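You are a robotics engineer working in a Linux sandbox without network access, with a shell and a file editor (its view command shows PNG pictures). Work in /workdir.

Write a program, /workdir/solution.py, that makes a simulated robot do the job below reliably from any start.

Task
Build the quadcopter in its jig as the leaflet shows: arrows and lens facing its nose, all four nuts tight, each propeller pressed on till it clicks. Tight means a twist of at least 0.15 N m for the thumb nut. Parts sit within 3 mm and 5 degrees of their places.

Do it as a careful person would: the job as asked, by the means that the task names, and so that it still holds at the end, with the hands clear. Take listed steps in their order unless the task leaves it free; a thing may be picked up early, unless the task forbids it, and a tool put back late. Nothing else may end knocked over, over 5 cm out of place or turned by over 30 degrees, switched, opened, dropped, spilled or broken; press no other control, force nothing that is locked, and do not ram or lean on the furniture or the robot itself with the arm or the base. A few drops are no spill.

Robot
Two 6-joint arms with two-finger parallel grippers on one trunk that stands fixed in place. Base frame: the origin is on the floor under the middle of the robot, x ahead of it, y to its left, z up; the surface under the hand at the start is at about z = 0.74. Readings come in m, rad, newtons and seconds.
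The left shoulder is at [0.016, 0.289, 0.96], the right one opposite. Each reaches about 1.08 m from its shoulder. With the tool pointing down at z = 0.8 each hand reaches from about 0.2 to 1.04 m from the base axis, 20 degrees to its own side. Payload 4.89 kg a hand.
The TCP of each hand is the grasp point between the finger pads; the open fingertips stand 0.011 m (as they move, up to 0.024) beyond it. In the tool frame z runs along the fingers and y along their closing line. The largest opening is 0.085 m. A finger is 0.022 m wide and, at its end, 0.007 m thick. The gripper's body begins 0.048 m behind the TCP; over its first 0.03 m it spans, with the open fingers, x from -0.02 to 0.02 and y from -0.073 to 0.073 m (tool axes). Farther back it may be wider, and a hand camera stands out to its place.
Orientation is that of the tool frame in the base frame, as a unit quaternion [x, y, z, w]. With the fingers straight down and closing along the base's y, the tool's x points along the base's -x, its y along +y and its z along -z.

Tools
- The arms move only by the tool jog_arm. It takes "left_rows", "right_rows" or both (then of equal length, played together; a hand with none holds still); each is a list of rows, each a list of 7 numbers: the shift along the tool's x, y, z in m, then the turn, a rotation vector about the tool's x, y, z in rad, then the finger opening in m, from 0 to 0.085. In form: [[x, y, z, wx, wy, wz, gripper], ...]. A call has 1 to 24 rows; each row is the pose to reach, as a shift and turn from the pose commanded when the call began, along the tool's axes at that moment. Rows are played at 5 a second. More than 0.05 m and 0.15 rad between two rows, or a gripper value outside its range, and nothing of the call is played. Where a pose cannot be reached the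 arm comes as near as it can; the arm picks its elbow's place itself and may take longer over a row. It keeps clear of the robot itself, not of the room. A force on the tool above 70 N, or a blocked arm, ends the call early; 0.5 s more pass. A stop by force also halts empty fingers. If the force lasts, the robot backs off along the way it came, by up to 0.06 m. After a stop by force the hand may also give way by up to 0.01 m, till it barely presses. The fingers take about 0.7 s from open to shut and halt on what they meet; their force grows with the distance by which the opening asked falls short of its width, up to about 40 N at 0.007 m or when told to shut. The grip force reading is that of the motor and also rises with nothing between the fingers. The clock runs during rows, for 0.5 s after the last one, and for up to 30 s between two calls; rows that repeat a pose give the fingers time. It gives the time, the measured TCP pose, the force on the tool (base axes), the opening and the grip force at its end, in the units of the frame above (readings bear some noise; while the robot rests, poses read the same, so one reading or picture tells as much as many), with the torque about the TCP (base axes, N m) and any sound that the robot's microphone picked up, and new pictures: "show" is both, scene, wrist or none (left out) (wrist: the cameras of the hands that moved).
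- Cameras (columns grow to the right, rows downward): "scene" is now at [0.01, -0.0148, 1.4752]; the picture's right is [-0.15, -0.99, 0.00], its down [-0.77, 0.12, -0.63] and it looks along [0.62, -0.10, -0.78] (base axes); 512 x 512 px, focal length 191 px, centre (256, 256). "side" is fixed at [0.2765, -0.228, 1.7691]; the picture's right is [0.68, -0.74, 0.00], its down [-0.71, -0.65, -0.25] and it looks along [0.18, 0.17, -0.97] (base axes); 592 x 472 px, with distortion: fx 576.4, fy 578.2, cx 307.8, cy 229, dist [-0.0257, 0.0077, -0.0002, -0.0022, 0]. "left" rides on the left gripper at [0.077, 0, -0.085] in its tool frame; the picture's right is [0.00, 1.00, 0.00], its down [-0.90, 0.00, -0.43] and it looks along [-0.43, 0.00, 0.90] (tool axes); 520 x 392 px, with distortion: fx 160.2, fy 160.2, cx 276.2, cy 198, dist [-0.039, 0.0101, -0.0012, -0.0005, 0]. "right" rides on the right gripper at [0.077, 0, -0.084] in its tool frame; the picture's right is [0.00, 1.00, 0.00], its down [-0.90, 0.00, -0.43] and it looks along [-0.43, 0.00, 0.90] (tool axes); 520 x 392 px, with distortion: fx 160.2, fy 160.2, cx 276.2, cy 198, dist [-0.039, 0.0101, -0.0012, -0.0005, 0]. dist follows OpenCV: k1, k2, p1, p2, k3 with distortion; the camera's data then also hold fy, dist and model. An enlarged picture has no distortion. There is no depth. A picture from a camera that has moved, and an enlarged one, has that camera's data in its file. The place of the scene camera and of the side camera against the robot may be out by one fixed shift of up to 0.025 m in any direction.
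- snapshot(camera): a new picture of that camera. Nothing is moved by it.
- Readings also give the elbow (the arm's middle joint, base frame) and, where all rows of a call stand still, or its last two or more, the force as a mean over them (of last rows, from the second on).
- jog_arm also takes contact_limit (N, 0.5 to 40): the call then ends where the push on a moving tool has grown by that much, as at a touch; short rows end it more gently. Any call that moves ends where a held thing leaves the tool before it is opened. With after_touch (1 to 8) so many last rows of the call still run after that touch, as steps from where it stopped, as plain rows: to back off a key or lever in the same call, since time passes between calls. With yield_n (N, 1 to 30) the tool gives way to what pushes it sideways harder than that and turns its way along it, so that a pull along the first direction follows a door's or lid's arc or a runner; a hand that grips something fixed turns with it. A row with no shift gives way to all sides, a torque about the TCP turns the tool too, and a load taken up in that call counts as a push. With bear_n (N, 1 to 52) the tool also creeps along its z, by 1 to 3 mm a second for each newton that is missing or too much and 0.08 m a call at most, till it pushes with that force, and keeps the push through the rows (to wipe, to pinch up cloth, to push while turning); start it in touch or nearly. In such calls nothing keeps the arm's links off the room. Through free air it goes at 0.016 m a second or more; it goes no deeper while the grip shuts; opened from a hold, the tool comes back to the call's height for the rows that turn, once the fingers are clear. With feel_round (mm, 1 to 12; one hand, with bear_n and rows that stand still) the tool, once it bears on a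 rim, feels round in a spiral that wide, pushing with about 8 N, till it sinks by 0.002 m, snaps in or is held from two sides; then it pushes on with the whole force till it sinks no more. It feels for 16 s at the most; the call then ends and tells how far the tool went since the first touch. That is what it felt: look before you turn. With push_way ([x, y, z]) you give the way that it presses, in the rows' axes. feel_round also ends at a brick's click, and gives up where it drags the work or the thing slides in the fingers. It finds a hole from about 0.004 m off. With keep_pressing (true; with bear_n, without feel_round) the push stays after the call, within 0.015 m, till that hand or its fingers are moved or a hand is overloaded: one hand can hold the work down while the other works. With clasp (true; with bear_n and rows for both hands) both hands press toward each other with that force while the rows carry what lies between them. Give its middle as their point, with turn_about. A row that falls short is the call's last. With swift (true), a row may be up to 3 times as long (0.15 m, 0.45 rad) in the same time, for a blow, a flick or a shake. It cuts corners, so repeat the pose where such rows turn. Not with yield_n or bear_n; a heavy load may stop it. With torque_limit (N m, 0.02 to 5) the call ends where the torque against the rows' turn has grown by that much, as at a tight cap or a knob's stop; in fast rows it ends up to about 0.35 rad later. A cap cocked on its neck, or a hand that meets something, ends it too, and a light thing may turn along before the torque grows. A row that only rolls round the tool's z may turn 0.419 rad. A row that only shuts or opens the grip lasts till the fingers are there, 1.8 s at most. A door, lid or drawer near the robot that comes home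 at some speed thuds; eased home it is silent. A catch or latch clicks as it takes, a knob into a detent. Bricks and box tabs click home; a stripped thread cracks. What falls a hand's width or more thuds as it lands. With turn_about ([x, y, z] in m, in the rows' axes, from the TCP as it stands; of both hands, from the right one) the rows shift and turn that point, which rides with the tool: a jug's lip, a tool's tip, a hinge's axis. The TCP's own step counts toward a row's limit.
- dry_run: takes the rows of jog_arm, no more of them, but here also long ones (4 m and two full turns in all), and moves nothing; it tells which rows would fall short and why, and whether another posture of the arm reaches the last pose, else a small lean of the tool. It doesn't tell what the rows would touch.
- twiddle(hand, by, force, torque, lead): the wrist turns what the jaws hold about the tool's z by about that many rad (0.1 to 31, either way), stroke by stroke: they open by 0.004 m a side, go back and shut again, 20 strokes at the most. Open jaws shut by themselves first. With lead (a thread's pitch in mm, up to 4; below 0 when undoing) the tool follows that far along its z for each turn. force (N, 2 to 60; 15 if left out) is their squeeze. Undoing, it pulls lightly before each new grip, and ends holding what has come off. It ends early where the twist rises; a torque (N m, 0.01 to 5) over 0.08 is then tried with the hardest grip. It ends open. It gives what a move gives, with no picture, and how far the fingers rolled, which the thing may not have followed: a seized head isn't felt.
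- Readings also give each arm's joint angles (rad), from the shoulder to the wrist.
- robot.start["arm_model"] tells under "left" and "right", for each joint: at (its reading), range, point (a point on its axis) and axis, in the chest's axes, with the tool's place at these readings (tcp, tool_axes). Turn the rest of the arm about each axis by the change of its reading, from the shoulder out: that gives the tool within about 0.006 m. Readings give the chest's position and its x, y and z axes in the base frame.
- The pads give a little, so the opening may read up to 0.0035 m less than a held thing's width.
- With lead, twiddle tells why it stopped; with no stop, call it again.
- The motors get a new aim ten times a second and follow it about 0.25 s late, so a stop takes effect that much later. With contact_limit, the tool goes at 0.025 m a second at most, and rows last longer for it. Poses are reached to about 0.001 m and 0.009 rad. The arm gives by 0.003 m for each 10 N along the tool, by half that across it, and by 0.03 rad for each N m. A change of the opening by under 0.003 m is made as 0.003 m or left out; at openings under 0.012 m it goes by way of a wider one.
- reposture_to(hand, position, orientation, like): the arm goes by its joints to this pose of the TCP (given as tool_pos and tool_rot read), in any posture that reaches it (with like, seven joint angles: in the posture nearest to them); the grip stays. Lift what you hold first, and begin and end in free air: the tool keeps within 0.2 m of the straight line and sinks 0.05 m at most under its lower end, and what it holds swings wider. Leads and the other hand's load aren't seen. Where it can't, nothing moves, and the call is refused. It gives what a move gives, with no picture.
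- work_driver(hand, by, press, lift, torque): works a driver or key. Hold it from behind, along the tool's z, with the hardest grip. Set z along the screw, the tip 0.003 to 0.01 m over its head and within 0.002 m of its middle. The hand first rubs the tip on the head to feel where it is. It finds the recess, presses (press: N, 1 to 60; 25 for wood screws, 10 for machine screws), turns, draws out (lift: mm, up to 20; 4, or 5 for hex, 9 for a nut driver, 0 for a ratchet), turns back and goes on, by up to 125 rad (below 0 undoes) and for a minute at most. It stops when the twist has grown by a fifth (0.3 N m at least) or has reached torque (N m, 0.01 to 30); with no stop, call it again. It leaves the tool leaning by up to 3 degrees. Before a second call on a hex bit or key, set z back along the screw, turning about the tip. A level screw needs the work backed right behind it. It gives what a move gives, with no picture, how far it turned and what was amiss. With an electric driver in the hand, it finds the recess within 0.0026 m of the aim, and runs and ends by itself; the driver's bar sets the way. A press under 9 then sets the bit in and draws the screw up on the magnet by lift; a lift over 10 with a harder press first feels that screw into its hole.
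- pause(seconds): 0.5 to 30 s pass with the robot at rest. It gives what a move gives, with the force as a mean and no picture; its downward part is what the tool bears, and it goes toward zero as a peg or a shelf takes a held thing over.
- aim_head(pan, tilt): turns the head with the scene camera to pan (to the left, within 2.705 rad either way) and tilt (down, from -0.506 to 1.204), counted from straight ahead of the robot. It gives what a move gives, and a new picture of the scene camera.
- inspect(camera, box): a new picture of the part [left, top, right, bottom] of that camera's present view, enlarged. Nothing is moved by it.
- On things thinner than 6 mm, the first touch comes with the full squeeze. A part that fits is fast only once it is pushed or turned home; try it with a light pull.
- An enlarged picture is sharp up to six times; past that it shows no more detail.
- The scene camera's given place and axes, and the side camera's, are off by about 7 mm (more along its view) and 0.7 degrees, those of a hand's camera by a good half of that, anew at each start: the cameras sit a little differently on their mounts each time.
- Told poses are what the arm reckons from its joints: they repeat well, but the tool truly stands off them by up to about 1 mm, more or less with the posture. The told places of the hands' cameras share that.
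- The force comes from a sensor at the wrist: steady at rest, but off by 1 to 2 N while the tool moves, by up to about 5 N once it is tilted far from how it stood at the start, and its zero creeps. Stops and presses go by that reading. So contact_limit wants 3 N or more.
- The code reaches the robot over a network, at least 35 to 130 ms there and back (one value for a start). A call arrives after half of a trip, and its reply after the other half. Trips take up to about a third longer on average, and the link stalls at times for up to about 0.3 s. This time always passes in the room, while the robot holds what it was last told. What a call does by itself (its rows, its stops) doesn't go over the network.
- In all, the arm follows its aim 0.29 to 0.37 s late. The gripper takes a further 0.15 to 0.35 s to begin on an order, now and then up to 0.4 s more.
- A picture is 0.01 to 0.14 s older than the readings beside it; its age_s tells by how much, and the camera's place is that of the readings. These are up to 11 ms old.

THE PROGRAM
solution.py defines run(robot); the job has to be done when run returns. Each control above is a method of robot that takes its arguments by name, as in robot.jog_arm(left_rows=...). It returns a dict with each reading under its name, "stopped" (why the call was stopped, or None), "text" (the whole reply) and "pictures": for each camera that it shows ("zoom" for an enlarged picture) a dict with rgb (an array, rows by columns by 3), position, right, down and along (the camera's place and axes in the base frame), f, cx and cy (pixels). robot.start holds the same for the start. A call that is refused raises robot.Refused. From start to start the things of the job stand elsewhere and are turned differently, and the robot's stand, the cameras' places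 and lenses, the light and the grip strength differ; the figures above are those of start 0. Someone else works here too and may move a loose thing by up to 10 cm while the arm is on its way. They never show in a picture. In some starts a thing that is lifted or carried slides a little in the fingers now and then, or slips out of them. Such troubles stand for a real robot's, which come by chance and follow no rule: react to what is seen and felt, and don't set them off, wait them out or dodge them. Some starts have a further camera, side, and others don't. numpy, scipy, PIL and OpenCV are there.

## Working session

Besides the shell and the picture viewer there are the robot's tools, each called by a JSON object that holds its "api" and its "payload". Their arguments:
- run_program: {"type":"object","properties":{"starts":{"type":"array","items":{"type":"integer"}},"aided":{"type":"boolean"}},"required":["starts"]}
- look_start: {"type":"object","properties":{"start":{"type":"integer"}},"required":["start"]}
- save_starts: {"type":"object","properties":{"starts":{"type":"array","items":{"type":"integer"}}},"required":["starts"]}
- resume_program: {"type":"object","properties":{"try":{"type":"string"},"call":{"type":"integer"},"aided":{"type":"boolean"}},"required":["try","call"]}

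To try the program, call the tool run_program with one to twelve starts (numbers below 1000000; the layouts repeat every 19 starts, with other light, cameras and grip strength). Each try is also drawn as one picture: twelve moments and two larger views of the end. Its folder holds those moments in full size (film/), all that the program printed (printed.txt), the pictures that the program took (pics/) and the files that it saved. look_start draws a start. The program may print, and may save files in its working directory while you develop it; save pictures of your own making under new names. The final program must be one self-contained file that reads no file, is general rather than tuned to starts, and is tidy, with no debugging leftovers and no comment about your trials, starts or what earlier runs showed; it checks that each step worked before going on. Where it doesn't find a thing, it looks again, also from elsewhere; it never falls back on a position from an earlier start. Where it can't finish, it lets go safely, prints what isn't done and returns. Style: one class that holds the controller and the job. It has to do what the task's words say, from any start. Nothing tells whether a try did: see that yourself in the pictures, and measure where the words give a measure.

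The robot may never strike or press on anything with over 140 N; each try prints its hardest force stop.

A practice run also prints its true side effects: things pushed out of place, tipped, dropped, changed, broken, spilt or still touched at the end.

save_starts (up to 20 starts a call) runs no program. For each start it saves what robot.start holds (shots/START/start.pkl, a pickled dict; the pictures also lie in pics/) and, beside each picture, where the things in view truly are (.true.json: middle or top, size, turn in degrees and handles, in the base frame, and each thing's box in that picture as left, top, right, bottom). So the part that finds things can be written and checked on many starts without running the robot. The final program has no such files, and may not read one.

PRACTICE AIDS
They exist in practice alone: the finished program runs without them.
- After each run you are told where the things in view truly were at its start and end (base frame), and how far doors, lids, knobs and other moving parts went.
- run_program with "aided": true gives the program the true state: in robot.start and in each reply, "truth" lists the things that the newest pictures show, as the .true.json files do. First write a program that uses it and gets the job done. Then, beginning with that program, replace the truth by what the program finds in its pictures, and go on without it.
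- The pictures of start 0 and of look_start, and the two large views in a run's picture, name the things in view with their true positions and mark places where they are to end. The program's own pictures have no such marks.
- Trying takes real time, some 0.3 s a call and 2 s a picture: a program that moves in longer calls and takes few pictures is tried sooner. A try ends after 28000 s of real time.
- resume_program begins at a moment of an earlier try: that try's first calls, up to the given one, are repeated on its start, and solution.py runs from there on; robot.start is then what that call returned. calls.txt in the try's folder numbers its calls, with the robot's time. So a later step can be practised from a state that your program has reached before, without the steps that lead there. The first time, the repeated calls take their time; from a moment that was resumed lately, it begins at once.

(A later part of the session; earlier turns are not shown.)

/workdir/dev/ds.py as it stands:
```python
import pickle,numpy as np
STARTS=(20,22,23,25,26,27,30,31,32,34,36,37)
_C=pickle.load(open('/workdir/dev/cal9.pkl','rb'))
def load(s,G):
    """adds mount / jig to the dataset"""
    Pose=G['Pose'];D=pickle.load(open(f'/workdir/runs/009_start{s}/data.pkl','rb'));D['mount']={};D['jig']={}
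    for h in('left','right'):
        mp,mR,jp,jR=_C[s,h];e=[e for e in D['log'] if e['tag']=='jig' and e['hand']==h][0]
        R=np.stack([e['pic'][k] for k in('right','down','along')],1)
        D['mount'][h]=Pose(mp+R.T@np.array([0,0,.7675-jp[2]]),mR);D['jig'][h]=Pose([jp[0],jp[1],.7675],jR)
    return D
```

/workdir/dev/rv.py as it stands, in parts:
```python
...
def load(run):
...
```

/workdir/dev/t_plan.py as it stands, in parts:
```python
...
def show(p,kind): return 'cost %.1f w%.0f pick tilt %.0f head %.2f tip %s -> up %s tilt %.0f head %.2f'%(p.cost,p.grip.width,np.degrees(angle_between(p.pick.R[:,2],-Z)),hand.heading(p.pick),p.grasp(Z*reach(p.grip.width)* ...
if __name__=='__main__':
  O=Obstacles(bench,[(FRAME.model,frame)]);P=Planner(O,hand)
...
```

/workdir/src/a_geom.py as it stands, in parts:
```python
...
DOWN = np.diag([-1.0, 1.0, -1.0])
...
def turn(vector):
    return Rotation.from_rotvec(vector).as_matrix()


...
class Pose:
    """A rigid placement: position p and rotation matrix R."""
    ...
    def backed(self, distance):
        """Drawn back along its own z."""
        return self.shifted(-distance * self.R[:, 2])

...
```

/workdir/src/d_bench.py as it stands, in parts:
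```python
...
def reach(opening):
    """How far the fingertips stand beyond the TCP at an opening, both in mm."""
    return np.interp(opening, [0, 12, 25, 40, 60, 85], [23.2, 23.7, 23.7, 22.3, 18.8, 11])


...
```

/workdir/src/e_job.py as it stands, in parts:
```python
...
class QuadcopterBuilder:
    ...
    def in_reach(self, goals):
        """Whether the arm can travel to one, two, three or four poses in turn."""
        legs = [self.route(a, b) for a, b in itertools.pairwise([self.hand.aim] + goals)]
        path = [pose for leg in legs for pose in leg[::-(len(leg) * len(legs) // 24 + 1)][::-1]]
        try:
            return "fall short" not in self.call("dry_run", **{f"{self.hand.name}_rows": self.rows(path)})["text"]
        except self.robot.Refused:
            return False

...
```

```bash
cd /workdir && sed -n 100,168p src/a_geom.py && sed -n 1,97p src/b_vision.py && sed -n 151,173p src/b_vision.py && cat dev/trace.py dev/rv.py
```

```text
# ---------------------------------------------------------------- colours

MAT, WOOD, GREY, RED, ORANGE, YELLOW, LIME, GREEN, BLUE, WHITE, BLACK, PALE, KNOWN = range(13)
NEUTRAL = (GREY, PALE, WHITE, BLACK)
MAT_CHROMA = np.array([-0.16, 0.08])

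# From glare to shade each colour follows a trail in the plane (log R/G, log B/G).
TRAILS = [(MAT, 0.05, [(-0.15, 0.08), (-0.24, 0.11)]),
          (WOOD, 0.06, [(0.17, -0.23), (0.31, -0.40)]),
          (GREY, 0.05, [(0.02, 0.0), (0.08, -0.05)]),
          (RED, 0.07, [(0.35, 0.05), (0.8, 0.0), (1.3, -0.2), (1.7, -0.3), (1.1, -0.5), (0.85, -0.38)]),
          (ORANGE, 0.06, [(0.48, -0.35), (0.68, -0.7), (0.8, -1.1), (0.9, -1.7)]),
          (YELLOW, 0.06, [(0.0, -0.25), (0.04, -0.55), (0.26, -1.0), (0.25, -1.7), (0.5, -1.3), (0.43, -0.85)]),
          (LIME, 0.07, [(-0.18, -0.45), (-0.45, -1.0), (-0.6, -1.7)]),
          (GREEN, 0.06, [(-0.13, -0.17), (-0.4, -0.29), (-1.2, -0.6)]),
          (BLUE, 0.06, [(-0.03, 0.27), (-0.3, 0.55), (-0.9, 0.9)])]

# How much a pixel's colour speaks for a paint. Unless named, pale grey counts as grey and any other colour as -1.
PAINTS = {"red": {RED: 1, ORANGE: 0.3, BLACK: 0},
          "brass": {YELLOW: 1, WHITE: 0.8, ORANGE: 0, LIME: 0, GREEN: 0, BLACK: 0, GREY: -0.5},
          "yellow": {YELLOW: 1, WHITE: 0.3, GREY: -0.5},
          "green": {GREEN: 1, LIME: 0.7, YELLOW: 0.3, BLACK: 0.3, WHITE: -0.5},
          "blue": {BLUE: 1, YELLOW: 0.3, BLACK: 0.3, WHITE: -0.5},
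          "lime": {LIME: 1, GREEN: 0.3, WHITE: 0},
          "orange": {ORANGE: 1, RED: 0.5, WHITE: 0, WOOD: -0.5},
          "amber": {YELLOW: 3, ORANGE: 3, WOOD: 2},
          "cream": {WHITE: 3, WOOD: 2, ORANGE: 1, GREY: 0.5},
          "white": {WHITE: 2, GREY: 1.5},
          "grey": {GREY: 1, BLACK: 1, WHITE: 0.3},
          "steel": {GREY: 1, WHITE: 1, BLACK: 1, ORANGE: 1, WOOD: 0, RED: 0.5, MAT: -0.2},
          "lens": {GREY: 4, BLACK: 4, PALE: -0.5, MAT: -2, WOOD: -2, YELLOW: -3},
          "hole": {BLACK: 1.5, GREY: 0.5, MAT: 0.5, WOOD: 0.5, RED: 0.5, ORANGE: 0, YELLOW: 0, GREEN: 0, BLUE: 0},
          "leg": {BLUE: 0.5, BLACK: 0.3, GREY: 0, MAT: -0.2}}
EVIDENCE = {paint: np.array([{PALE: votes.get(GREY, -1), KNOWN: 0, **votes}.get(colour, -1) for colour in range(KNOWN + 1)],
                            np.float32) for paint, votes in PAINTS.items()}
EVIDENCE_TABLE = np.array(list(EVIDENCE.values()))


def colour_table():
    grid = np.stack(np.meshgrid(*[np.arange(-200, 200) / 100] * 2, indexing="ij"), -1)
    distances = []
    for _, width, trail in TRAILS:
        gaps = []
        for a, b in itertools.pairwise(np.array(trail)):
            along = np.clip((grid - a) @ (b - a) / ((b - a) @ (b - a)), 0, 1)
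            gaps.append(np.linalg.norm(grid - a - along[..., None] * (b - a), axis=-1))
        distances.append(np.min(gaps, 0) / width)
    return np.array([colour for colour, _, _ in TRAILS], np.uint8)[np.argmin(distances, 0)]


COLOUR_TABLE = colour_table()


def chroma(rgb):
    logs = np.log(cv2.GaussianBlur(np.asarray(rgb, np.float32), (0, 0), 1.0) + 6)
    return logs[..., ::2] - logs[..., 1:2]


def disc(radius):
    size = 2 * max(1, int(round(radius))) + 1
    return cv2.getStructuringElement(cv2.MORPH_ELLIPSE, (size, size))


def sample(image, pixels):
    pixels = pixels.astype(np.float32)
    return cv2.remap(image, pixels[..., 0], pixels[..., 1], cv2.INTER_LINEAR, borderMode=cv2.BORDER_REPLICATE)


# ---------------------------------------------------------------- pictures

class View:
    """An undistorted picture with the pose of its camera (x right, y down, z along)."""

    def __init__(self, picture, mount=None, cast=(0, 0)):
        axes = np.stack([picture["right"], picture["down"], picture["along"]], 1)
        self.told = Pose(picture["position"], Rotation.from_matrix(axes).as_matrix())
        self.camera = self.told @ (mount or Pose())
        self.f = float(picture["f"])
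        self.centre = np.array([picture["cx"], picture["cy"]], float) - 0.5
        self.rgb = np.asarray(picture["rgb"])
        self.size = np.array(self.rgb.shape[1::-1])
        self.tone = cv2.GaussianBlur(np.sqrt(self.rgb.astype(np.float32) / 255), (0, 0), 0.9)
        self.cast = np.asarray(cast)
        self.blockers = []
        self.behind_hand = np.zeros(self.size[::-1], bool)

    @cached_property
    def colours(self):
        cell = np.clip((chroma(self.rgb) - self.cast) * 100 + 200.5, 0, 399).astype(int)
        colours = COLOUR_TABLE[cell[..., 0], cell[..., 1]]
        light = 255 * self.tone ** 2
        red, green, blue = light.transpose(2, 0, 1)
        shade = light.max(2) / np.median(light.max(2))
        colours[(colours == GREY) & (shade > 0.72)] = PALE
        colours[(colours == WOOD) & (shade < 0.45)] = BLACK
        colours[(green > 195) & (np.abs(red - green) < 14) & (blue > 0.76 * green)] = WHITE
        colours[light.max(2) < 32] = BLACK
        colours[self.behind_hand] = KNOWN
        return colours

    def pixels(self, points):
        local = (np.asarray(points) - self.camera.p) @ self.camera.R
        return self.f * local[..., :2] / np.maximum(local[..., 2:], 1e-3) + self.centre

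    def rays(self, pixels):
        flat = (np.asarray(pixels, float) - self.centre) / self.f
        return unit(np.concatenate([flat, np.ones_like(flat[..., :1])], -1) @ self.camera.R.T)

    def on_level(self, pixels, height):
        rays = self.rays(pixels)
        return self.camera.p + rays * ((height - self.camera.p[2]) / rays[..., 2:])

    def scale(self, point):
        """Pixels to a metre at that point."""
        return self.f / max((point - self.camera.p) @ self.camera.R[:, 2], 0.05)

    def inside(self, pixels, margin=0):
        return np.all((pixels >= margin) & (pixels <= self.size - 1 - margin), -1)

    def shows(self, point, radius):
        """Whether a disc round a point lies in the picture and clear of the hand."""
        pixels = self.pixels(point + np.c_[circle(radius, sides=8), np.zeros(8)])
        u, v = np.round(pixels).astype(int).T
        return bool(self.inside(pixels).all() and not self.behind_hand[v, u].any())

    def blocked(self, points):
        covered = np.zeros(len(points), bool)
        for model, pose in self.blockers:
            back = pose.inv()
            covered |= model.hidden(back(points), back(self.camera.p))
        return covered

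    def silhouette(self, solids, pose, margin=0.0):
        mask = np.zeros(self.size[::-1], np.uint8)
        for solid in solids:
            corners = np.clip(self.pixels(pose(solid.corners)), -5000, 5000)
            cv2.fillConvexPoly(mask, cv2.convexHull(np.round(corners).astype(np.int32)), 1)
        if margin:
            mask = cv2.dilate(mask, disc(margin * self.scale(pose.p)))
        return mask > 0

    def ring(self, solids, pose, inner, outer):
        return self.silhouette(solids, pose, outer) & ~self.silhouette(solids, pose, inner)

    def explain(self, model, pose, margin=1.5 * MM):
        """Takes the pixels that show a known thing out of the search for others."""
        if not self.inside(self.pixels(pose(model.centre)), -model.radius * self.scale(pose.p)):
            return
        for paint in {solid.paint for solid in model.solids}:
            mask = self.silhouette([s for s in model.solids if s.paint == paint], pose, margin)
            agrees = EVIDENCE[paint] > -1
            agrees[[MAT, WOOD]], agrees[[GREY, PALE, BLACK]] = False, True
            self.colours[mask & agrees[self.colours]] = KNOWN

    def blobs(self, colours, height):
        """Middle and area of each patch of these colours, taken to lie at that height."""
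        scale = self.scale(self.on_level(self.size / 2, height))
        mask = cv2.morphologyEx(np.isin(self.colours, colours).astype(np.uint8), cv2.MORPH_OPEN, disc(MM * scale))
        _, _, stats, middles = cv2.connectedComponentsWithStats(cv2.morphologyEx(mask, cv2.MORPH_CLOSE, disc(MM * scale)))
        places = self.on_level(middles[1:], height)
        return [(p, area / self.scale(p) ** 2) for p, area in zip(places, stats[1:, cv2.CC_STAT_AREA])]


# ---------------------------------------------------------------- fitting by colour

def colour_fit(model, pose, views, cap=np.inf):
    """The share of the model's outline that has its colours, less that of its surroundings.

    Telling marks count several times over, but no more than cap.
    """
    points, normals, paints, _ = model.fine_points
    own = EVIDENCE[model.solids[0].paint] >= 1
    shares = []
    for view in views:
        eye = pose.inv()(view.camera.p)
        weights, pixels = normals @ unit(eye - model.centre), view.pixels(pose(points))
        seen = np.flatnonzero((weights > 0) & view.inside(pixels))
        seen = seen[~model.hidden(points[seen] + 0.1 * MM * normals[seen], eye)]
        u, v = np.round(pixels[seen]).astype(int).T
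        counts = weights[seen] * (view.colours[v, u] != KNOWN)
        votes = np.minimum(EVIDENCE_TABLE[paints[seen], view.colours[v, u]], cap)
        agreed = counts @ votes / max(counts.sum(), 0.6 * weights[seen].sum(), 1)
        ring = view.ring(model.bodies, pose, 1.5 * MM, 4 * MM)
        shares.append(agreed - own[view.colours[ring]].sum() / max(ring.sum(), 1))
    return float(np.mean(shares))


# ---------------------------------------------------------------- fitting by edges


# ================================================================ development trace
import time as _time, pickle as _pickle, traceback as _tb
np.set_printoptions(linewidth=200, precision=1, suppress=True)
class _T:
    log = None; B = None; n = 0; views = []; depth = 0
def _say(*a):
    t = _T.B.readings['time_s'] if _T.B else 0
    print('%6.1f c%-4d %s' % (t, _T.n, ' ' * _T.depth + ' '.join(str(x) for x in a)), file=_T.log, flush=True)
def _pp(pose):
    f = _T.B.hand.frame or Pose(); q = f.inv() @ pose
    return '[%.1f %.1f %.1f] tilt %.1f yaw %.1f' % (*(q.p * 1e3), np.degrees(angle_between(q.R[:, 2], Z)), np.degrees(q.yaw))
def _pt(p): return '%s %s c%.2f s%.2f l%.2f' % (p.kind.name, _pp(p.pose), p.colour, p.support, p.lead) if p else 'None'
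def _pl(p):
    if not p: return 'None'
    g = p.grasp
    return 'cost %.1f %s w%.0f open %.0f tilt %.0f head %.2f tip %s -> %s tilt %.0f head %.2f' % (p.cost, 'fit' if p.fits else 'MAT', p.grip.width, p.opening * 1e3,
        np.degrees(angle_between(p.pick.R[:, 2], -Z)), _T.B.hand.heading(p.pick), g(Z * reach(p.grip.width) * MM) * 1e3, _pp(p.target), np.degrees(angle_between((p.target @ g).R[:, 2], -Z)), _T.B.hand.heading(p.target @ g))
def _shot(view, items, tag):
    im = (255 * (view.rgb / 255.) ** .8).astype(np.uint8).copy()
    for model, pose in items:
        for p in np.clip(view.pixels(pose(model.points[model.visible(pose.inv()(view.camera.p))])), -999, 999):
            cv2.circle(im, (int(round(p[0] * 16)), int(round(p[1] * 16))), 12, (255, 0, 255), -1, cv2.LINE_AA, 4)
    cv2.imwrite('s%04d_%s.jpg' % (view.n, tag.replace(' ', '_')), im[::-1, ::-1, ::-1], [1, 85])
def _wrap(name, after=None, before=None):
    f = getattr(QuadcopterBuilder, name)
    def g(s, *a, **k):
        if before: before(s, *a, **k)
        try: r = f(s, *a, **k)
        except Setback as e:
            if not getattr(e, 'said', 0): _say('!! SETBACK in', name, ':', e); e.said = 1
            raise
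        if after: after(s, r, *a, **k)
        return r
    setattr(QuadcopterBuilder, name, g)
def _state(s):
    h = s.hand.name; r = s.readings
    return 'F%s w%.1f g%.0f' % (np.array(r[h + '_force']), s.width * 1e3, r[h + '_gripper_force'])
def _call(s, r, control, **k):
    _T.n += 1
    extra = [l for l in r['text'].split('\n') if l and not l.startswith(('left_', 'right_', 'time', 'chest', 'head', 'truth', 'every row')) and 'joints allow a turn' not in l]
    extra = [l.replace('the force on the tool changed by as much as was asked; the commanded pose now lies on the row\'s line, as far along as the tool got', 'touch') for l in extra]
    opts = {a: b for a, b in k.items() if not a.endswith('rows') and a != 'hand'}
    if control != 'inspect' and (extra or 'bear_n' in k):
        f = s.hand.frame or Pose()
        _say('   #', control, opts, '|'.join(extra)[:330], 'tip z %.1f' % ((s.tool.p[2] - f.p[2]) * 1e3 - reach(s.width * 1e3)), _state(s))
def _look(s, v, *a):
    v.n = _T.n; _T.last = v
    _T.views.append(dict(n=_T.n, hand=s.hand.name, tool=(s.tool.p, s.tool.R), width=s.width, mount=(s.hand.mount.p, s.hand.mount.R), cast=s.hand.cast,
                         frame=s.hand.frame and (s.hand.frame.p, s.hand.frame.R)))
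def _reloc(s, r, part, views):
    _say('  reloc', len(views), _pt(_T.found)); _shot(views[-1], [(part.kind.model, part.pose)], 'loc ' + part.kind.name)
def _load(s, ok, lifted=True):
    L = s.hand.load; v = _T.last; d = _T.held.step_to(L.held)
    _say('  inhand' if lifted else '  gripped', 'd', d[:3] * 1e3, np.degrees(d[3:]), 'own c%.2f s%.2f' % (colour_fit(L.part.kind.model, s.tool @ L.held, [v]),
         fit_edges(L.part.kind.model, s.tool @ L.held, [v], (.4,), leeway(1e-5, 1e-5))[1]), '' if lifted else _state(s))
    _shot(v, [(L.part.kind.model, s.tool @ L.held)], ('held ' if lifted else 'grip ') + L.part.kind.name)
def _exam(s, ok, seat, p, share):
    if share < 1 or ok: _say('  examine', 'OK' if ok else 'DOUBT', _pt(p), 'd', (p.pose.p - (s.hand.frame @ seat.pose_at(seat.height)).p) * 1e3)
    if share < 1: _shot(_T.last, [(p.kind.model, p.pose)], 'seat ' + p.kind.name)
def _shaft(s, r, seat):
    arm = seat.carrier.pose; d = np.r_[seat.x, seat.y, 0] * MM - arm(X * MOTOR * MM)
    _say('  shaft', '%.1f %.1f' % (seat.x, seat.y), 'moved', d[:2] * 1e3); _shot(_T.last, [(ARM.model, s.hand.frame @ arm.shifted(d * [1, 1, 0]))], 'shaft')
_locate = locate
def locate(*a, **k):
    _T.found = _locate(*a, **k); return _T.found
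def _ident(s, p, place, kinds):
    _say('  identify', (place - s.hand.frame.p) * 1e3, _pt(p) if p else 'no: ' + _pt(_T.found))
    _shot(_T.last, [((p or _T.found).kind.model, (p or _T.found).pose)], 'id' if p else 'idno')
def _map(s, *a):
    pal = np.array([(90,140,170),(200,170,120),(128,128,128),(255,0,0),(255,128,0),(255,255,0),(128,255,0),(0,120,40),(0,0,255),(255,255,255),(0,0,0),(190,190,190),(255,0,255)], np.uint8)
    im = pal[s.bench.colours]; im[~s.bench.seen] = 0; im[Obstacles(s.bench, s.things()).maps[..., 0] > s.bench.mat_level + .003] //= 2
    cv2.imwrite('map%04d.png' % _T.n, im[100:850, 100:1200][::-1, ::-1, ::-1])
    _say('parts:', ' '.join(f"{k.name.split()[-1][:3]}:{sum(p.kind is k for p in s.loose)}" for k in dict.fromkeys(x.kind for x in s.seats)))
_wrap('call', _call); _wrap('look', _look)
_wrap('calibrate', lambda s, r, g: _say('calibrated', s.hand.name, 'mount', s.hand.mount.p * 1e3, 'frame', s.hand.frame.p * 1e3, np.degrees(rotvec(s.hand.frame.R))))
_wrap('set_up', _map); _wrap('survey', _map, lambda s: _say('SURVEY')); _wrap('identify', _ident)
_wrap('advance', None, lambda s, seat: _say('==', seat.name))
_wrap('choose', lambda s, p, seat: _say('  chose', s.hand_for(p).name, _pt(p)))
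_wrap('plan', lambda s, p, *a: _say('  plan', _pl(p)))
def _relocfail(s, part, views): _T.rv = views
_wrap('relocate', _reloc, _relocfail)
_wrap('measure_load', _load, lambda s, **k: setattr(_T, 'held', s.hand.load.held))
_wrap('settle', lambda s, r, goal: _say('  settle miss', s.tool.step_to(goal)[:3] * 1e3))
_wrap('lower', lambda s, h, seat: _say('  lowered to %.1f (rest %.1f)' % (h, seat.rest), _state(s)))
_wrap('measure_shaft', _shaft)
_wrap('accept', _exam); _wrap('set_down', lambda s, r, t: _say('  set down', _pt(s.loose[-1])))
def _rec(s):
    _say('RECOVER; last located', _pt(_T.found)); _shot(_T.last, [(_T.found.kind.model, _T.found.pose)], 'fail')
_wrap('recover', None, _rec)
for _n in ('play', 'grip', 'fasten', 'insert', 'make_room', 'stand_to_see', 'put_aside', 'rise'): _wrap(_n)
def run(robot):
    _T.log = open('log.txt', 'w'); t0 = _time.time()
    _T.B = B = QuadcopterBuilder(robot)
    if 'TWEAK' in globals(): TWEAK(B)
    try: B.build()
    except BaseException:
        _say(_tb.format_exc()); print(_tb.format_exc()[-600:])
    finally:
        _say('END real %.0f s' % (_time.time() - t0)); _pickle.dump(_T.views, open('views.pkl', 'wb')); _T.log.close()
"""views of a run: V=load('011_start0'); V[n] -> View, with .tool .frame"""
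from lib import *
from util import load_pic
def load(run):
    d=f'/workdir/runs/{run}';meta=pickle.load(open(d+'/views.pkl','rb'));pics=sorted(glob.glob(d+'/pics/*_zoom.json'),key=lambda f:int(f.split('/')[-1].split('_')[0]))
    assert len(meta)==len(pics),(len(meta),len(pics))
    class V(dict):
        def __missing__(s,n):
            m,f=[(m,f) for m,f in zip(meta,pics) if m['n']==n][0]
            v=View(load_pic(f[:-5]),Pose(*m['mount']),m['cast']);v.tool=Pose(*m['tool']);v.frame=m['frame'] and Pose(*m['frame']);v.width=m['width'];v.hand=m['hand']
            fingers=hand_model(round(v.width/MM));v.blockers=[(fingers,v.tool)];v.behind_hand=v.silhouette(fingers.solids,v.tool,MM)
            return v
    return V()
def pt(p,f):
    q=f.inv()@p.pose
    return '%s %s tilt %.1f yaw %.1f c%.2f s%.2f l%.2f'%(p.kind.name,q.p*1e3,np.degrees(angle_between(q.R[:,2],Z)),np.degrees(q.yaw),p.colour,p.support,p.lead)
```

```bash
cd /workdir && ls shots/0 shots/0/pics && python - <<'P'
import json,glob
for s in range(19):
    things={}
    for f in glob.glob(f'shots/{s}/pics/*.true.json'):
        j=json.load(open(f))
        L=j if isinstance(j,list) else j.get('things',j)
        if s==0 and not things: print(str(j)[:600])
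        for t in L:
            p=t.get('middle') or t.get('top')
            things[(t['name'],round(p[0],3),round(p[1],3))]=p
    print(s,len(things),[(k[0][:12],k[1],k[2],round(v[2],3)) for k,v in things.items() if k[1]<0.32])
P
```

```text
shots/0:
pics
start.pkl

shots/0/pics:
000_left.json
000_left.png
000_left.true.json
000_right.json
000_right.png
000_right.true.json
000_scene.json
000_scene.png
000_scene.true.json
000_side.json
000_side.png
000_side.true.json
{'time_s': 0.0, 'things': [{'name': 'motor arm', 'centre': [0.402, 0.131, 0.778], 'size': [0.115, 0.03, 0.033], 'yaw': -90.0, 'tilt': 0, 'foot_top_z': [0.762, 0.795], 'box': [186, 164, 235, 210]}, {'name': 'spacer sleeve', 'centre': [0.494, -0.04, 0.766], 'size': [0.013, 0.013, 0.025], 'yaw': 149.0, 'tilt': 0, 'foot_top_z': [0.754, 0.779], 'box': [308, 207, 315, 217]}, {'name': 'motor arm', 'centre': [0.454, 0.131, 0.778], 'size': [0.115, 0.03, 0.033], 'yaw': -90.0, 'tilt': 0, 'foot_top_z': [0.762, 0.795], 'box': [205, 146, 254, 191]}, {'name': 'spacer sleeve', 'centre': [0.694, 0.16, 0.752], Traceback (most recent call last):
  File "<stdin>", line 10, in <module>
TypeError: 'NoneType' object is not subscriptable
```

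```bash
cd /workdir && grep -n "identify.*\] [a-z]" runs/012_start50/log.txt | grep -v "no:" | cut -c1-170 | head -40; grep calibrated runs/012_start50/log.txt; ls runs/012_start50/map*
```

```text
4:  38.6 c22     identify [  81.1 -293.4   -5.5] motor arm [106.7 -255.2 79.6] tilt 103.2 yaw -128.4 c0.75 s0.19 l0.09
5:  38.6 c23     identify [  31.  -126.3   -5.5] speed controller [30.8 -126.6 -13.6] tilt 0.0 yaw -6.4 c0.91 s0.37 l0.12
6:  38.6 c24     identify [-166.1 -103.2   -5.5] thumb nut [-167.3 -102.5 -26.9] tilt 0.1 yaw -0.2 c0.54 s0.66 l0.15
7:  38.6 c25     identify [-164.  -186.6   -5.5] thumb nut [-170.0 -197.3 -18.0] tilt 90.0 yaw -26.9 c0.89 s0.29 l0.02
8:  38.6 c26     identify [ -76.5 -251.8   -5.5] green propeller [-78.4 -255.3 -4.8] tilt 0.0 yaw -89.8 c0.98 s0.37 l0.48
9:  38.6 c27     identify [ -36.  -254.6   -5.5] green propeller [-38.5 -255.2 -4.3] tilt 0.0 yaw -89.8 c0.98 s0.36 l0.47
10:  38.6 c28     identify [-117.5 -248.6   -5.5] orange propeller [-118.4 -255.1 -4.1] tilt 0.0 yaw 89.8 c0.98 s0.40 l0.51
11:  38.6 c29     identify [   4.6 -262.4   -5.5] orange propeller [1.4 -254.9 -4.5] tilt 0.0 yaw -90.2 c0.98 s0.44 l0.59
12:  48.7 c32     identify [  99.  -267.5   -5.5] top plate [94.7 -280.1 -4.7] tilt 0.0 yaw 90.0 c1.05 s0.52 l1.84
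13:  48.7 c33     identify [ 162.8 -179.4   -5.5] flight controller [163.6 -183.0 -20.0] tilt 26.9 yaw 24.1 c0.80 s0.28 l0.12
14:  48.7 c34     identify [121.1 -68.5  -5.5] camera [118.7 -70.6 -12.4] tilt 0.0 yaw 89.9 c1.18 s0.38 l0.14
15:  48.7 c35     identify [140.2 101.8  -5.5] sleeve [142.1 105.8 -27.3] tilt 0.1 yaw -0.2 c0.98 s0.43 l0.38
16:  48.7 c36     identify [164.2  59.8  -5.5] sleeve [166.9 63.5 -27.8] tilt 0.0 yaw -0.2 c0.88 s0.43 l0.29
23:  93.4 c62     identify [-108.2  252.    -5.7] motor arm [-107.8 298.7 -1.3] tilt 0.1 yaw -89.9 c0.75 s0.42 l0.42
24:  93.4 c63     identify [-54.2 256.   -5.7] motor arm [-55.6 300.4 -4.7] tilt 0.1 yaw -90.0 c0.74 s0.46 l0.64
25:  93.4 c64     identify [ -0.3 255.5  -5.7] motor arm [-0.6 303.9 -11.4] tilt 0.1 yaw -90.0 c0.73 s0.35 l0.45
26:  93.4 c65     identify [ 53.8 255.2  -5.7] motor arm [47.3 299.5 -3.2] tilt 0.1 yaw -90.0 c0.58 s0.50 l0.46
27:  93.4 c66     identify [-170.1  218.3   -5.7] thumb nut [-171.0 225.4 -30.9] tilt 0.1 yaw -0.3 c0.93 s0.69 l0.06
28:  93.4 c67     identify [-127.   150.9   -5.7] thumb nut [-126.5 150.6 -12.8] tilt 0.1 yaw -0.3 c0.69 s0.69 l0.28
29:  93.4 c68     identify [ 96.9 165.6  -5.7] sleeve [92.0 162.9 -14.1] tilt 0.1 yaw -0.3 c0.87 s0.45 l0.24
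30: 102.2 c71     identify [141.9  97.5  -5.7] sleeve [143.1 96.7 -26.6] tilt 0.1 yaw -0.3 c0.92 s0.36 l1.55
31: 102.2 c72     identify [163.3 292.7  -5.7] sleeve [156.1 301.6 -19.4] tilt 90.1 yaw 89.6 c0.86 s0.34 l0.16
33: 105.4 c76     identify [142.1  93.5  -5.7] sleeve [144.3 87.3 -27.2] tilt 0.1 yaw -0.3 c0.96 s0.52 l0.31
111: 310.2 c219    identify [   1.9 -221.7   -5.5] orange propeller [1.7 -255.7 -4.9] tilt 0.1 yaw -90.2 c0.85 s0.41 l0.72
153: 449.7 c309    identify [141.4 100.   -5.5] sleeve [144.9 101.7 -27.3] tilt 0.1 yaw -0.2 c0.95 s0.43 l0.37
201: 576.3 c403    identify [ 73.1 240.7  -5.5] sleeve [73.9 238.3 -13.6] tilt 0.1 yaw -0.2 c0.71 s0.31 l1.30
  36.7 c19   calibrated right mount [ 1.   1.6 -3.1] frame [ 410.2 -120.6  767.4] [-0.  -0.   0.2]
  91.5 c59   calibrated left mount [-5.4 -0.3  4.7] frame [ 409.9 -120.2  767.6] [-0.  -0.1  0.3]
runs/012_start50/map0082.png
```

```bash
cd /workdir && python - <<'P'
import json,glob
for s in range(19):
    things={}
    for f in glob.glob(f'shots/{s}/pics/*.true.json'):
        for t in json.load(open(f))['things']:
            p=t.get('centre') or t.get('top') or t.get('middle')
            if p is None: continue
            things[(t['name'],round(p[0],3),round(p[1],3))]=(p,t.get('tilt'))
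    xs=[k[1] for k in things]
    print(s,len(things),'xmax %.2f'%max(xs),[(k[0][:12],k[1],k[2],round(v[0][2],3),v[1]) for k,v in things.items() if k[1]<0.32])
P
```

```text
0 16 xmax 0.69 []
1 16 xmax 0.67 [('spacer sleev', 0.292, 0.239, 0.752, 0), ('thumb nut', 0.29, -0.279, 0.75, 90)]
2 16 xmax 0.69 []
3 16 xmax 0.70 []
4 16 xmax 0.67 []
5 16 xmax 0.66 []
6 16 xmax 0.66 []
7 16 xmax 0.64 []
8 16 xmax 0.76 []
9 16 xmax 0.68 []
10 16 xmax 0.68 []
11 16 xmax 0.70 []
12 16 xmax 0.58 [('motor arm', 0.302, 0.131, 0.778, 0), ('thumb nut', 0.283, 0.03, 0.761, 0), ('push-on prop', 0.292, -0.376, 0.77, 0), ('thumb nut', 0.246, -0.311, 0.749, 48)]
13 16 xmax 0.68 []
14 16 xmax 0.64 [('thumb nut', 0.279, -0.089, 0.747, 0)]
15 16 xmax 0.69 []
16 16 xmax 0.59 [('motor arm', 0.302, 0.231, 0.778, 0), ('thumb nut', 0.313, 0.096, 0.761, 0), ('push-on prop', 0.292, -0.276, 0.77, 0), ('thumb nut', 0.227, 0.027, 0.747, 0)]
17 16 xmax 0.67 [('thumb nut', 0.288, 0.17, 0.747, 0), ('thumb nut', 0.294, -0.082, 0.747, 0)]
18 16 xmax 0.64 [('thumb nut', 0.293, -0.289, 0.747, 0)]
```

```bash
cd /workdir && grep -n "== \|SETBACK\|chose\|plan \|reloc\|RECOVER" runs/012_start50/log.txt | sed -n '/rear right nut/,$p' | cut -c1-200 | head -50
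```

```text
334:1141.6 c621  == rear right nut
335:1141.6 c621    chose right thumb nut [-167.6 -102.4 -27.3] tilt 0.1 yaw -0.3 c0.69 s0.70 l0.13
336:1149.0 c625    reloc 1 thumb nut [-167.4 -102.5 -27.6] tilt 0.1 yaw -0.2 c0.67 s0.81 l0.27
341:1149.0 c630    plan None
343:1154.0 c634    reloc 2 thumb nut [-167.7 -102.4 -26.6] tilt 0.1 yaw -0.2 c0.67 s0.63 l0.10
348:1154.0 c638    plan None
353:1154.0 c642    plan None
354:1160.2 c645    reloc 1 thumb nut [-172.1 -186.3 -21.9] tilt 48.3 yaw 10.6 c0.89 s0.54 l0.07
355:1160.2 c646    plan None
368:1160.2 c658  !! SETBACK in stand_to_see : there is no place to look from
369:1160.2 c658  RECOVER; last located thumb nut [-172.1 -186.3 -21.9] tilt 48.3 yaw 10.6 c0.89 s0.54 l0.07
370:1164.4 c662  == rear right nut
371:1164.4 c662    chose right thumb nut [-167.7 -102.4 -26.6] tilt 0.1 yaw -0.2 c0.67 s0.63 l0.10
372:1166.6 c665    reloc 1 thumb nut [-167.7 -102.6 -27.2] tilt 0.1 yaw -0.2 c0.67 s0.79 l0.24
377:1166.6 c670    plan None
379:1171.7 c674    reloc 2 thumb nut [-167.7 -102.6 -26.8] tilt 0.1 yaw -0.2 c0.70 s0.68 l0.13
384:1171.7 c678    plan None
389:1171.7 c682    plan None
390:1177.8 c685    reloc 1 thumb nut [-172.4 -186.6 -21.9] tilt 48.6 yaw 9.5 c0.89 s0.54 l0.04
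392:1177.8 c687    plan None
405:1177.8 c699  !! SETBACK in stand_to_see : there is no place to look from
406:1177.8 c699  RECOVER; last located thumb nut [-172.4 -186.6 -21.9] tilt 48.6 yaw 9.5 c0.89 s0.54 l0.04
407:1182.2 c703  == rear right nut
408:1182.2 c703    chose right thumb nut [-167.7 -102.6 -26.8] tilt 0.1 yaw -0.2 c0.70 s0.68 l0.13
409:1184.3 c706    reloc 1 thumb nut [-167.6 -102.4 -27.3] tilt 0.1 yaw -0.2 c0.67 s0.79 l0.24
414:1184.3 c711    plan None
416:1189.3 c715    reloc 2 thumb nut [-167.7 -102.4 -26.4] tilt 0.1 yaw -0.2 c0.68 s0.67 l0.11
421:1189.3 c719    plan None
426:1189.3 c723    plan None
427:1195.6 c726    reloc 1 thumb nut [-172.6 -186.9 -21.6] tilt 48.8 yaw 9.0 c0.88 s0.55 l0.05
429:1195.6 c728    plan None
442:1195.6 c740  !! SETBACK in stand_to_see : there is no place to look from
443:1195.6 c740  RECOVER; last located thumb nut [-172.6 -186.9 -21.6] tilt 48.8 yaw 9.0 c0.88 s0.55 l0.05
444:1200.0 c744  == rear right nut
445:1200.0 c744    chose right thumb nut [-167.7 -102.4 -26.4] tilt 0.1 yaw -0.2 c0.68 s0.67 l0.11
446:1202.1 c747    reloc 1 thumb nut [-167.3 -102.2 -27.0] tilt 0.1 yaw -0.2 c0.67 s0.79 l0.24
451:1202.1 c752    plan None
453:1207.1 c756    reloc 2 thumb nut [-167.4 -102.2 -27.2] tilt 0.1 yaw -0.2 c0.69 s0.69 l0.13
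458:1207.1 c760    plan None
463:1207.1 c764    plan None
464:1213.2 c767    reloc 1 thumb nut [-172.2 -186.3 -21.5] tilt 48.2 yaw 10.1 c0.88 s0.50 l0.03
466:1213.2 c769    plan None
479:1213.2 c781  !! SETBACK in stand_to_see : there is no place to look from
480:1213.2 c781  RECOVER; last located thumb nut [-172.2 -186.3 -21.5] tilt 48.2 yaw 10.1 c0.88 s0.50 l0.03
481:1217.4 c785  == rear right nut
482:1217.4 c785    chose right thumb nut [-167.4 -102.2 -27.2] tilt 0.1 yaw -0.2 c0.69 s0.69 l0.13
483:1219.6 c788    reloc 1 thumb nut [-167.4 -102.4 -27.7] tilt 0.1 yaw -0.2 c0.68 s0.80 l0.27
488:1219.6 c793    plan None
490:1224.5 c797    reloc 2 thumb nut [-167.6 -102.4 -26.9] tilt 0.1 yaw -0.2 c0.67 s0.64 l0.10
495:1224.5 c801    plan None
```

```bash
cd /workdir && cat dev/tw_reach.py; cat runs/013*/printed.txt | head -50; python - <<'P'
import pickle,numpy as np
st=pickle.load(open('/workdir/shots/0/start.pkl','rb'))
np.set_printoptions(precision=4,suppress=True,linewidth=200)
for k,v in st['arm_model']['right'].items(): print(k,np.array(v).round(3).tolist())
P
```

```text
def TWEAK(B):
    def build():
        for B.hand in B.hands: B.park()
        out=[]
        B.hand=h=B.hands[0]
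        B.travel(pointing_down([.45,-.2,.95]))
        xs=np.arange(.40,.165,-.01)
        for y in np.arange(-.45,.26,.1):
            for z,tilt,az,heads in [(.77,0,0,12),(.88,0,0,12),(.98,0,0,4)]+[(.77,.8,a,2) for a in around(8)]:
                for hd in around(heads)+(az if tilt else 0):
                    R=turn(Z*az)@turn(Y*tilt)@turn(Z*(hd-az))@DOWN
                    rows=B.rows([Pose([x,y,z],R) for x in xs])
                    try: t=B.robot.dry_run(right_rows=rows)['text']
                    except Exception as e: t='ERR '+str(e)
                    out.append((y,z,tilt,az,hd,t))
        _pickle.dump(out,open('reach.pkl','wb'))
    B.build=build
at [-0.226, 0.142, 0.0, 1.715, 1.856, 1.568, -0.225]
range [[-2.967, 2.967], [-1.658, 1.955], [0.0, 0.0], [0.035, 2.862], [-1.152, 4.765], [-2.967, 2.967], [-3.054, 3.054]]
point [[0.06, -0.42, 0.0], [0.091, -0.286, 0.0], [0.091, -0.286, 0.0], [0.12, -0.427, 0.421], [0.487, -0.511, 0.31], [0.515, -0.387, 0.31], [0.612, -0.409, 0.21]]
axis [[0.0, 0.0, 1.0], [0.224, 0.975, 0.0], [0.0, 0.0, 0.0], [0.224, 0.975, 0.0], [-0.224, -0.975, 0.0], [-0.975, 0.224, 0.002], [-0.001, 0.003, -1.0]]Traceback (most recent call last):
  File "<stdin>", line 4, in <module>
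numpy._core._exceptions._UFuncOutputCastingError: Cannot cast ufunc 'multiply' output from dtype('float64') to dtype('bool') with casting rule 'same_kind'
```

```bash
cd /workdir && cat > dev/t_reach.py <<'P'
from lib import *
import re
out=pickle.load(open(glob.glob('/workdir/runs/013*/reach.pkl')[0],'rb'))
xs=np.arange(.40,.165,-.01)
sh=np.array([.06,-.42])
rows=[]
for y,z,tilt,az,hd,t in out:
    R=turn(Z*az)@turn(Y*tilt)@turn(Z*(hd-az))@DOWN
    m=re.search(r'row (\d+)',t) if 'fall short' in t else None
    k=int(m.group(1))-1 if m else len(xs)
    rows.append((y,z,tilt,az,hd,k,t,R))
if __name__=='__main__':
  print([r[6][:300] for r in rows if r[5]<24][:3])
  import collections
  print(collections.Counter(re.sub(r'[\d.]+','#',r[6])[:150] for r in rows).most_common(8))
  for y,z,tilt,az,hd,k,t,R in rows:
    if 0<k<24 and (hd==az or tilt==0 and hd in(0,np.pi/2)):
        W=Pose([xs[k],y,z],R).backed(.243).p
        print('y %.2f z %.2f tilt %.1f az %3.0f hd %3.0f fails at x %.2f  W %s rho %.3f'%(y,z,tilt,np.degrees(az),np.degrees(hd),xs[k],W,np.linalg.norm(W[:2]-sh)), 'body' if 'body' in t else t[40:120])
P
python dev/t_reach.py | cut -c1-330
```

```text
["right hand would fall short: row 9, 10, 11, 12, 13, 14, 15, 16, 17, 18, 19, 20, 21, 22, 23, 24 (row 9: the arm would meet the robot's body; short by 0.011 m and 0.0 rad; no clear posture reaches the last pose from here)", "right hand would fall short: row 9, 10, 11, 12, 13, 14, 15, 16, 17, 18, 19, 20, 21, 22, 23, 24 (row 9: th
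[('every row is in reach', 64), ("right hand would fall short: row #, #, #, # (row #: the arm would meet the robot's body; short by # m and # rad; no clear posture reaches the last pos", 27), ("right hand would fall short: row # (row #: the arm would meet the robot's body; short by # m and # rad; no clear posture reaches the las
y -0.45 z 0.77 tilt 0.0 az   0 hd   0 fails at x 0.32  W [ 0.32 -0.45  1.01] rho 0.262 body
y -0.45 z 0.77 tilt 0.0 az   0 hd  90 fails at x 0.32  W [ 0.32 -0.45  1.01] rho 0.262 body
y -0.45 z 0.88 tilt 0.0 az   0 hd   0 fails at x 0.25  W [ 0.25 -0.45  1.12] rho 0.192 body
y -0.45 z 0.88 tilt 0.0 az   0 hd  90 fails at x 0.25  W [ 0.25 -0.45  1.12] rho 0.192 body
y -0.45 z 0.98 tilt 0.0 az   0 hd   0 fails at x 0.26  W [ 0.26 -0.45  1.22] rho 0.202 body
y -0.45 z 0.98 tilt 0.0 az   0 hd  90 fails at x 0.26  W [ 0.26 -0.45  1.22] rho 0.202 body
y -0.45 z 0.77 tilt 0.8 az   0 hd   0 fails at x 0.17  W [ 0.34 -0.45  0.94] rho 0.286 body
y -0.45 z 0.77 tilt 0.8 az  45 hd  45 fails at x 0.20  W [ 0.32 -0.33  0.94] rho 0.279 body
y -0.45 z 0.77 tilt 0.8 az  90 hd  90 fails at x 0.30  W [ 0.3  -0.28  0.94] rho 0.280 body
y -0.45 z 0.77 tilt 0.8 az 270 hd 270 fails at x 0.23  W [ 0.23 -0.62  0.94] rho 0.266 body
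y -0.45 z 0.77 tilt 0.8 az 315 hd 315 fails at x 0.20  W [ 0.32 -0.57  0.94] rho 0.305 body
y -0.35 z 0.77 tilt 0.0 az   0 hd   0 fails at x 0.32  W [ 0.32 -0.35  1.01] rho 0.269 body
y -0.35 z 0.77 tilt 0.0 az   0 hd  90 fails at x 0.32  W [ 0.32 -0.35  1.01] rho 0.269 body
y -0.35 z 0.88 tilt 0.0 az   0 hd   0 fails at x 0.26  W [ 0.26 -0.35  1.12] rho 0.212 body
y -0.35 z 0.88 tilt 0.0 az   0 hd  90 fails at x 0.25  W [ 0.25 -0.35  1.12] rho 0.202 body
y -0.35 z 0.98 tilt 0.0 az   0 hd   0 fails at x 0.21  W [ 0.21 -0.35  1.22] rho 0.166 body
y -0.35 z 0.98 tilt 0.0 az   0 hd  90 fails at x 0.23  W [ 0.23 -0.35  1.22] rho 0.184 body
y -0.35 z 0.77 tilt 0.8 az   0 hd   0 fails at x 0.17  W [ 0.34 -0.35  0.94] rho 0.293 body
y -0.35 z 0.77 tilt 0.8 az  45 hd  45 fails at x 0.20  W [ 0.32 -0.23  0.94] rho 0.327 body
y -0.35 z 0.77 tilt 0.8 az  90 hd  90 fails at x 0.23  W [ 0.23 -0.18  0.94] rho 0.298 body
y -0.35 z 0.77 tilt 0.8 az 135 hd 135 fails at x 0.36  W [ 0.24 -0.23  0.94] rho 0.262 body
y -0.35 z 0.77 tilt 0.8 az 270 hd 270 fails at x 0.29  W [ 0.29 -0.52  0.94] rho 0.253 body
y -0.35 z 0.77 tilt 0.8 az 315 hd 315 fails at x 0.20  W [ 0.32 -0.47  0.94] rho 0.269 body
y -0.25 z 0.77 tilt 0.0 az   0 hd   0 fails at x 0.27  W [ 0.27 -0.25  1.01] rho 0.270 body
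y -0.25 z 0.77 tilt 0.0 az   0 hd  90 fails at x 0.27  W [ 0.27 -0.25  1.01] rho 0.270 body
y -0.25 z 0.88 tilt 0.0 az   0 hd   0 fails at x 0.20  W [ 0.2  -0.25  1.12] rho 0.220 body
y -0.25 z 0.88 tilt 0.0 az   0 hd  90 fails at x 0.17  W [ 0.17 -0.25  1.12] rho 0.202 body
y -0.25 z 0.77 tilt 0.8 az   0 hd   0 fails at x 0.17  W [ 0.34 -0.25  0.94] rho 0.331 body
y -0.25 z 0.77 tilt 0.8 az  45 hd  45 fails at x 0.20  W [ 0.32 -0.13  0.94] rho 0.394 body
y -0.25 z 0.77 tilt 0.8 az  90 hd  90 fails at x 0.23  W [ 0.23 -0.08  0.94] rho 0.384 body
y -0.25 z 0.77 tilt 0.8 az 135 hd 135 fails at x 0.24  W [ 0.12 -0.13  0.94] rho 0.299 body
y -0.25 z 0.77 tilt 0.8 az 270 hd 270 fails at x 0.33  W [ 0.33 -0.42  0.94] rho 0.270 body
y -0.25 z 0.77 tilt 0.8 az 315 hd 315 fails at x 0.20  W [ 0.32 -0.37  0.94] rho 0.267 body
y -0.15 z 0.77 tilt 0.0 az   0 hd   0 fails at x 0.17  W [ 0.17 -0.15  1.01] rho 0.292 body
y -0.15 z 0.77 tilt 0.0 az   0 hd  90 fails at x 0.22  W [ 0.22 -0.15  1.01] rho 0.314 body
y -0.15 z 0.77 tilt 0.8 az   0 hd   0 fails at x 0.17  W [ 0.34 -0.15  0.94] rho 0.392 body
y -0.15 z 0.77 tilt 0.8 az  45 hd  45 fails at x 0.20  W [ 0.32 -0.03  0.94] rho 0.473 body
y -0.15 z 0.77 tilt 0.8 az  90 hd  90 fails at x 0.23  W [0.23 0.02 0.94] rho 0.476 body
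y -0.15 z 0.77 tilt 0.8 az 135 hd 135 fails at x 0.24  W [ 0.12 -0.03  0.94] rho 0.397 body
y -0.15 z 0.77 tilt 0.8 az 180 hd 180 fails at x 0.28  W [ 0.11 -0.15  0.94] rho 0.274 body
y -0.15 z 0.77 tilt 0.8 az 270 hd 270 fails at x 0.32  W [ 0.32 -0.32  0.94] rho 0.277 body
y -0.15 z 0.77 tilt 0.8 az 315 hd 315 fails at x 0.20  W [ 0.32 -0.27  0.94] rho 0.301 body
y -0.05 z 0.77 tilt 0.0 az   0 hd   0 fails at x 0.17  W [ 0.17 -0.05  1.01] rho 0.386 body
y -0.05 z 0.77 tilt 0.0 az   0 hd  90 fails at x 0.22  W [ 0.22 -0.05  1.01] rho 0.403 body
y -0.05 z 0.77 tilt 0.8 az   0 hd   0 fails at x 0.17  W [ 0.34 -0.05  0.94] rho 0.467 body
y -0.05 z 0.77 tilt 0.8 az  45 hd  45 fails at x 0.20  W [0.32 0.07 0.94] rho 0.559 body
y -0.05 z 0.77 tilt 0.8 az  90 hd  90 fails at x 0.23  W [0.23 0.12 0.94] rho 0.570 body
y -0.05 z 0.77 tilt 0.8 az 135 hd 135 fails at x 0.24  W [0.12 0.07 0.94] rho 0.497 body
y -0.05 z 0.77 tilt 0.8 az 180 hd 180 fails at x 0.26  W [ 0.09 -0.05  0.94] rho 0.371 body
y -0.05 z 0.77 tilt 0.8 az 225 hd 225 fails at x 0.28  W [ 0.16 -0.17  0.94] rho 0.265 body
y -0.05 z 0.77 tilt 0.8 az 270 hd 270 fails at x 0.24  W [ 0.24 -0.22  0.94] rho 0.266 body
y -0.05 z 0.77 tilt 0.8 az 315 hd 315 fails at x 0.20  W [ 0.32 -0.17  0.94] rho 0.361 body
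y 0.05 z 0.77 tilt 0.0 az   0 hd   0 fails at x 0.17  W [0.17 0.05 1.01] rho 0.483 body
y 0.05 z 0.77 tilt 0.0 az   0 hd  90 fails at x 0.22  W [0.22 0.05 1.01] rho 0.496 body
y 0.05 z 0.77 tilt 0.8 az   0 hd   0 fails at x 0.17  W [0.34 0.05 0.94] rho 0.549 body
y 0.05 z 0.77 tilt 0.8 az  45 hd  45 fails at x 0.20  W [0.32 0.17 0.94] rho 0.649 body
y 0.05 z 0.77 tilt 0.8 az  90 hd  90 fails at x 0.24  W [0.24 0.22 0.94] rho 0.669  19, 20, 21, 22, 23, 24 (row 17: the arm would meet the other arm; short by 0.01
y 0.05 z 0.77 tilt 0.8 az 135 hd 135 fails at x 0.24  W [0.12 0.17 0.94] rho 0.596 body
y 0.05 z 0.77 tilt 0.8 az 180 hd 180 fails at x 0.26  W [0.09 0.05 0.94] rho 0.471 body
y 0.05 z 0.77 tilt 0.8 az 225 hd 225 fails at x 0.38  W [ 0.26 -0.07  0.94] rho 0.399 , 6, 7, 8, 9, 10, 11, 12, 13, 14, 15, 16, 17, 18, 19, 20, 21, 22, 23, 24 (row 3:
y 0.05 z 0.77 tilt 0.8 az 270 hd 270 fails at x 0.23  W [ 0.23 -0.12  0.94] rho 0.341 body
y 0.05 z 0.77 tilt 0.8 az 315 hd 315 fails at x 0.20  W [ 0.32 -0.07  0.94] rho 0.435 body
y 0.15 z 0.77 tilt 0.0 az   0 hd   0 fails at x 0.17  W [0.17 0.15 1.01] rho 0.581 body
y 0.15 z 0.77 tilt 0.0 az   0 hd  90 fails at x 0.22  W [0.22 0.15 1.01] rho 0.592 body
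y 0.15 z 0.98 tilt 0.0 az   0 hd   0 fails at x 0.18  W [0.18 0.15 1.22] rho 0.582 (row 23: the arm would meet the other arm; short by 0.004 m and 0.0 rad; no clea
y 0.15 z 0.77 tilt 0.8 az   0 hd   0 fails at x 0.17  W [0.34 0.15 0.94] rho 0.637 body
y 0.15 z 0.77 tilt 0.8 az  45 hd  45 fails at x 0.20  W [0.32 0.27 0.94] rho 0.742 body
y 0.15 z 0.77 tilt 0.8 az  90 hd  90 fails at x 0.28  W [0.28 0.32 0.94] rho 0.776  15, 16, 17, 18, 19, 20, 21, 22, 23, 24 (row 13: the arm would meet the other ar
y 0.15 z 0.77 tilt 0.8 az 180 hd 180 fails at x 0.26  W [0.09 0.15 0.94] rho 0.571 body
y 0.15 z 0.77 tilt 0.8 az 270 hd 270 fails at x 0.23  W [ 0.23 -0.02  0.94] rho 0.431 body
y 0.15 z 0.77 tilt 0.8 az 315 hd 315 fails at x 0.20  W [0.32 0.03 0.94] rho 0.519 body
y 0.25 z 0.77 tilt 0.0 az   0 hd   0 fails at x 0.24  W [0.24 0.25 1.01] rho 0.694  19, 20, 21, 22, 23, 24 (row 17: the arm would meet the other arm; short by 0.01
y 0.25 z 0.77 tilt 0.0 az   0 hd  90 fails at x 0.24  W [0.24 0.25 1.01] rho 0.694  19, 20, 21, 22, 23, 24 (row 17: the arm would meet the other arm; short by 0.01
y 0.25 z 0.88 tilt 0.0 az   0 hd   0 fails at x 0.30  W [0.3  0.25 1.12] rho 0.712  13, 14, 15, 16, 17, 18, 19, 20, 21, 22, 23, 24 (row 11: the arm would meet the 
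y 0.25 z 0.88 tilt 0.0 az   0 hd  90 fails at x 0.27  W [0.27 0.25 1.12] rho 0.702  16, 17, 18, 19, 20, 21, 22, 23, 24 (row 14: the arm would meet the other arm; s
y 0.25 z 0.98 tilt 0.0 az   0 hd   0 fails at x 0.27  W [0.27 0.25 1.22] rho 0.702  16, 17, 18, 19, 20, 21, 22, 23, 24 (row 14: the arm would meet the other arm; s
y 0.25 z 0.98 tilt 0.0 az   0 hd  90 fails at x 0.28  W [0.28 0.25 1.22] rho 0.705  15, 16, 17, 18, 19, 20, 21, 22, 23, 24 (row 13: the arm would meet the other ar
y 0.25 z 0.77 tilt 0.8 az   0 hd   0 fails at x 0.18  W [0.35 0.25 0.94] rho 0.732 (row 23: the arm would meet the other arm; short by 0.01 m and 0.0 rad; no clear
y 0.25 z 0.77 tilt 0.8 az 270 hd 270 fails at x 0.23  W [0.23 0.08 0.94] rho 0.524 body
y 0.25 z 0.77 tilt 0.8 az 315 hd 315 fails at x 0.20  W [0.32 0.13 0.94] rho 0.607 body
```

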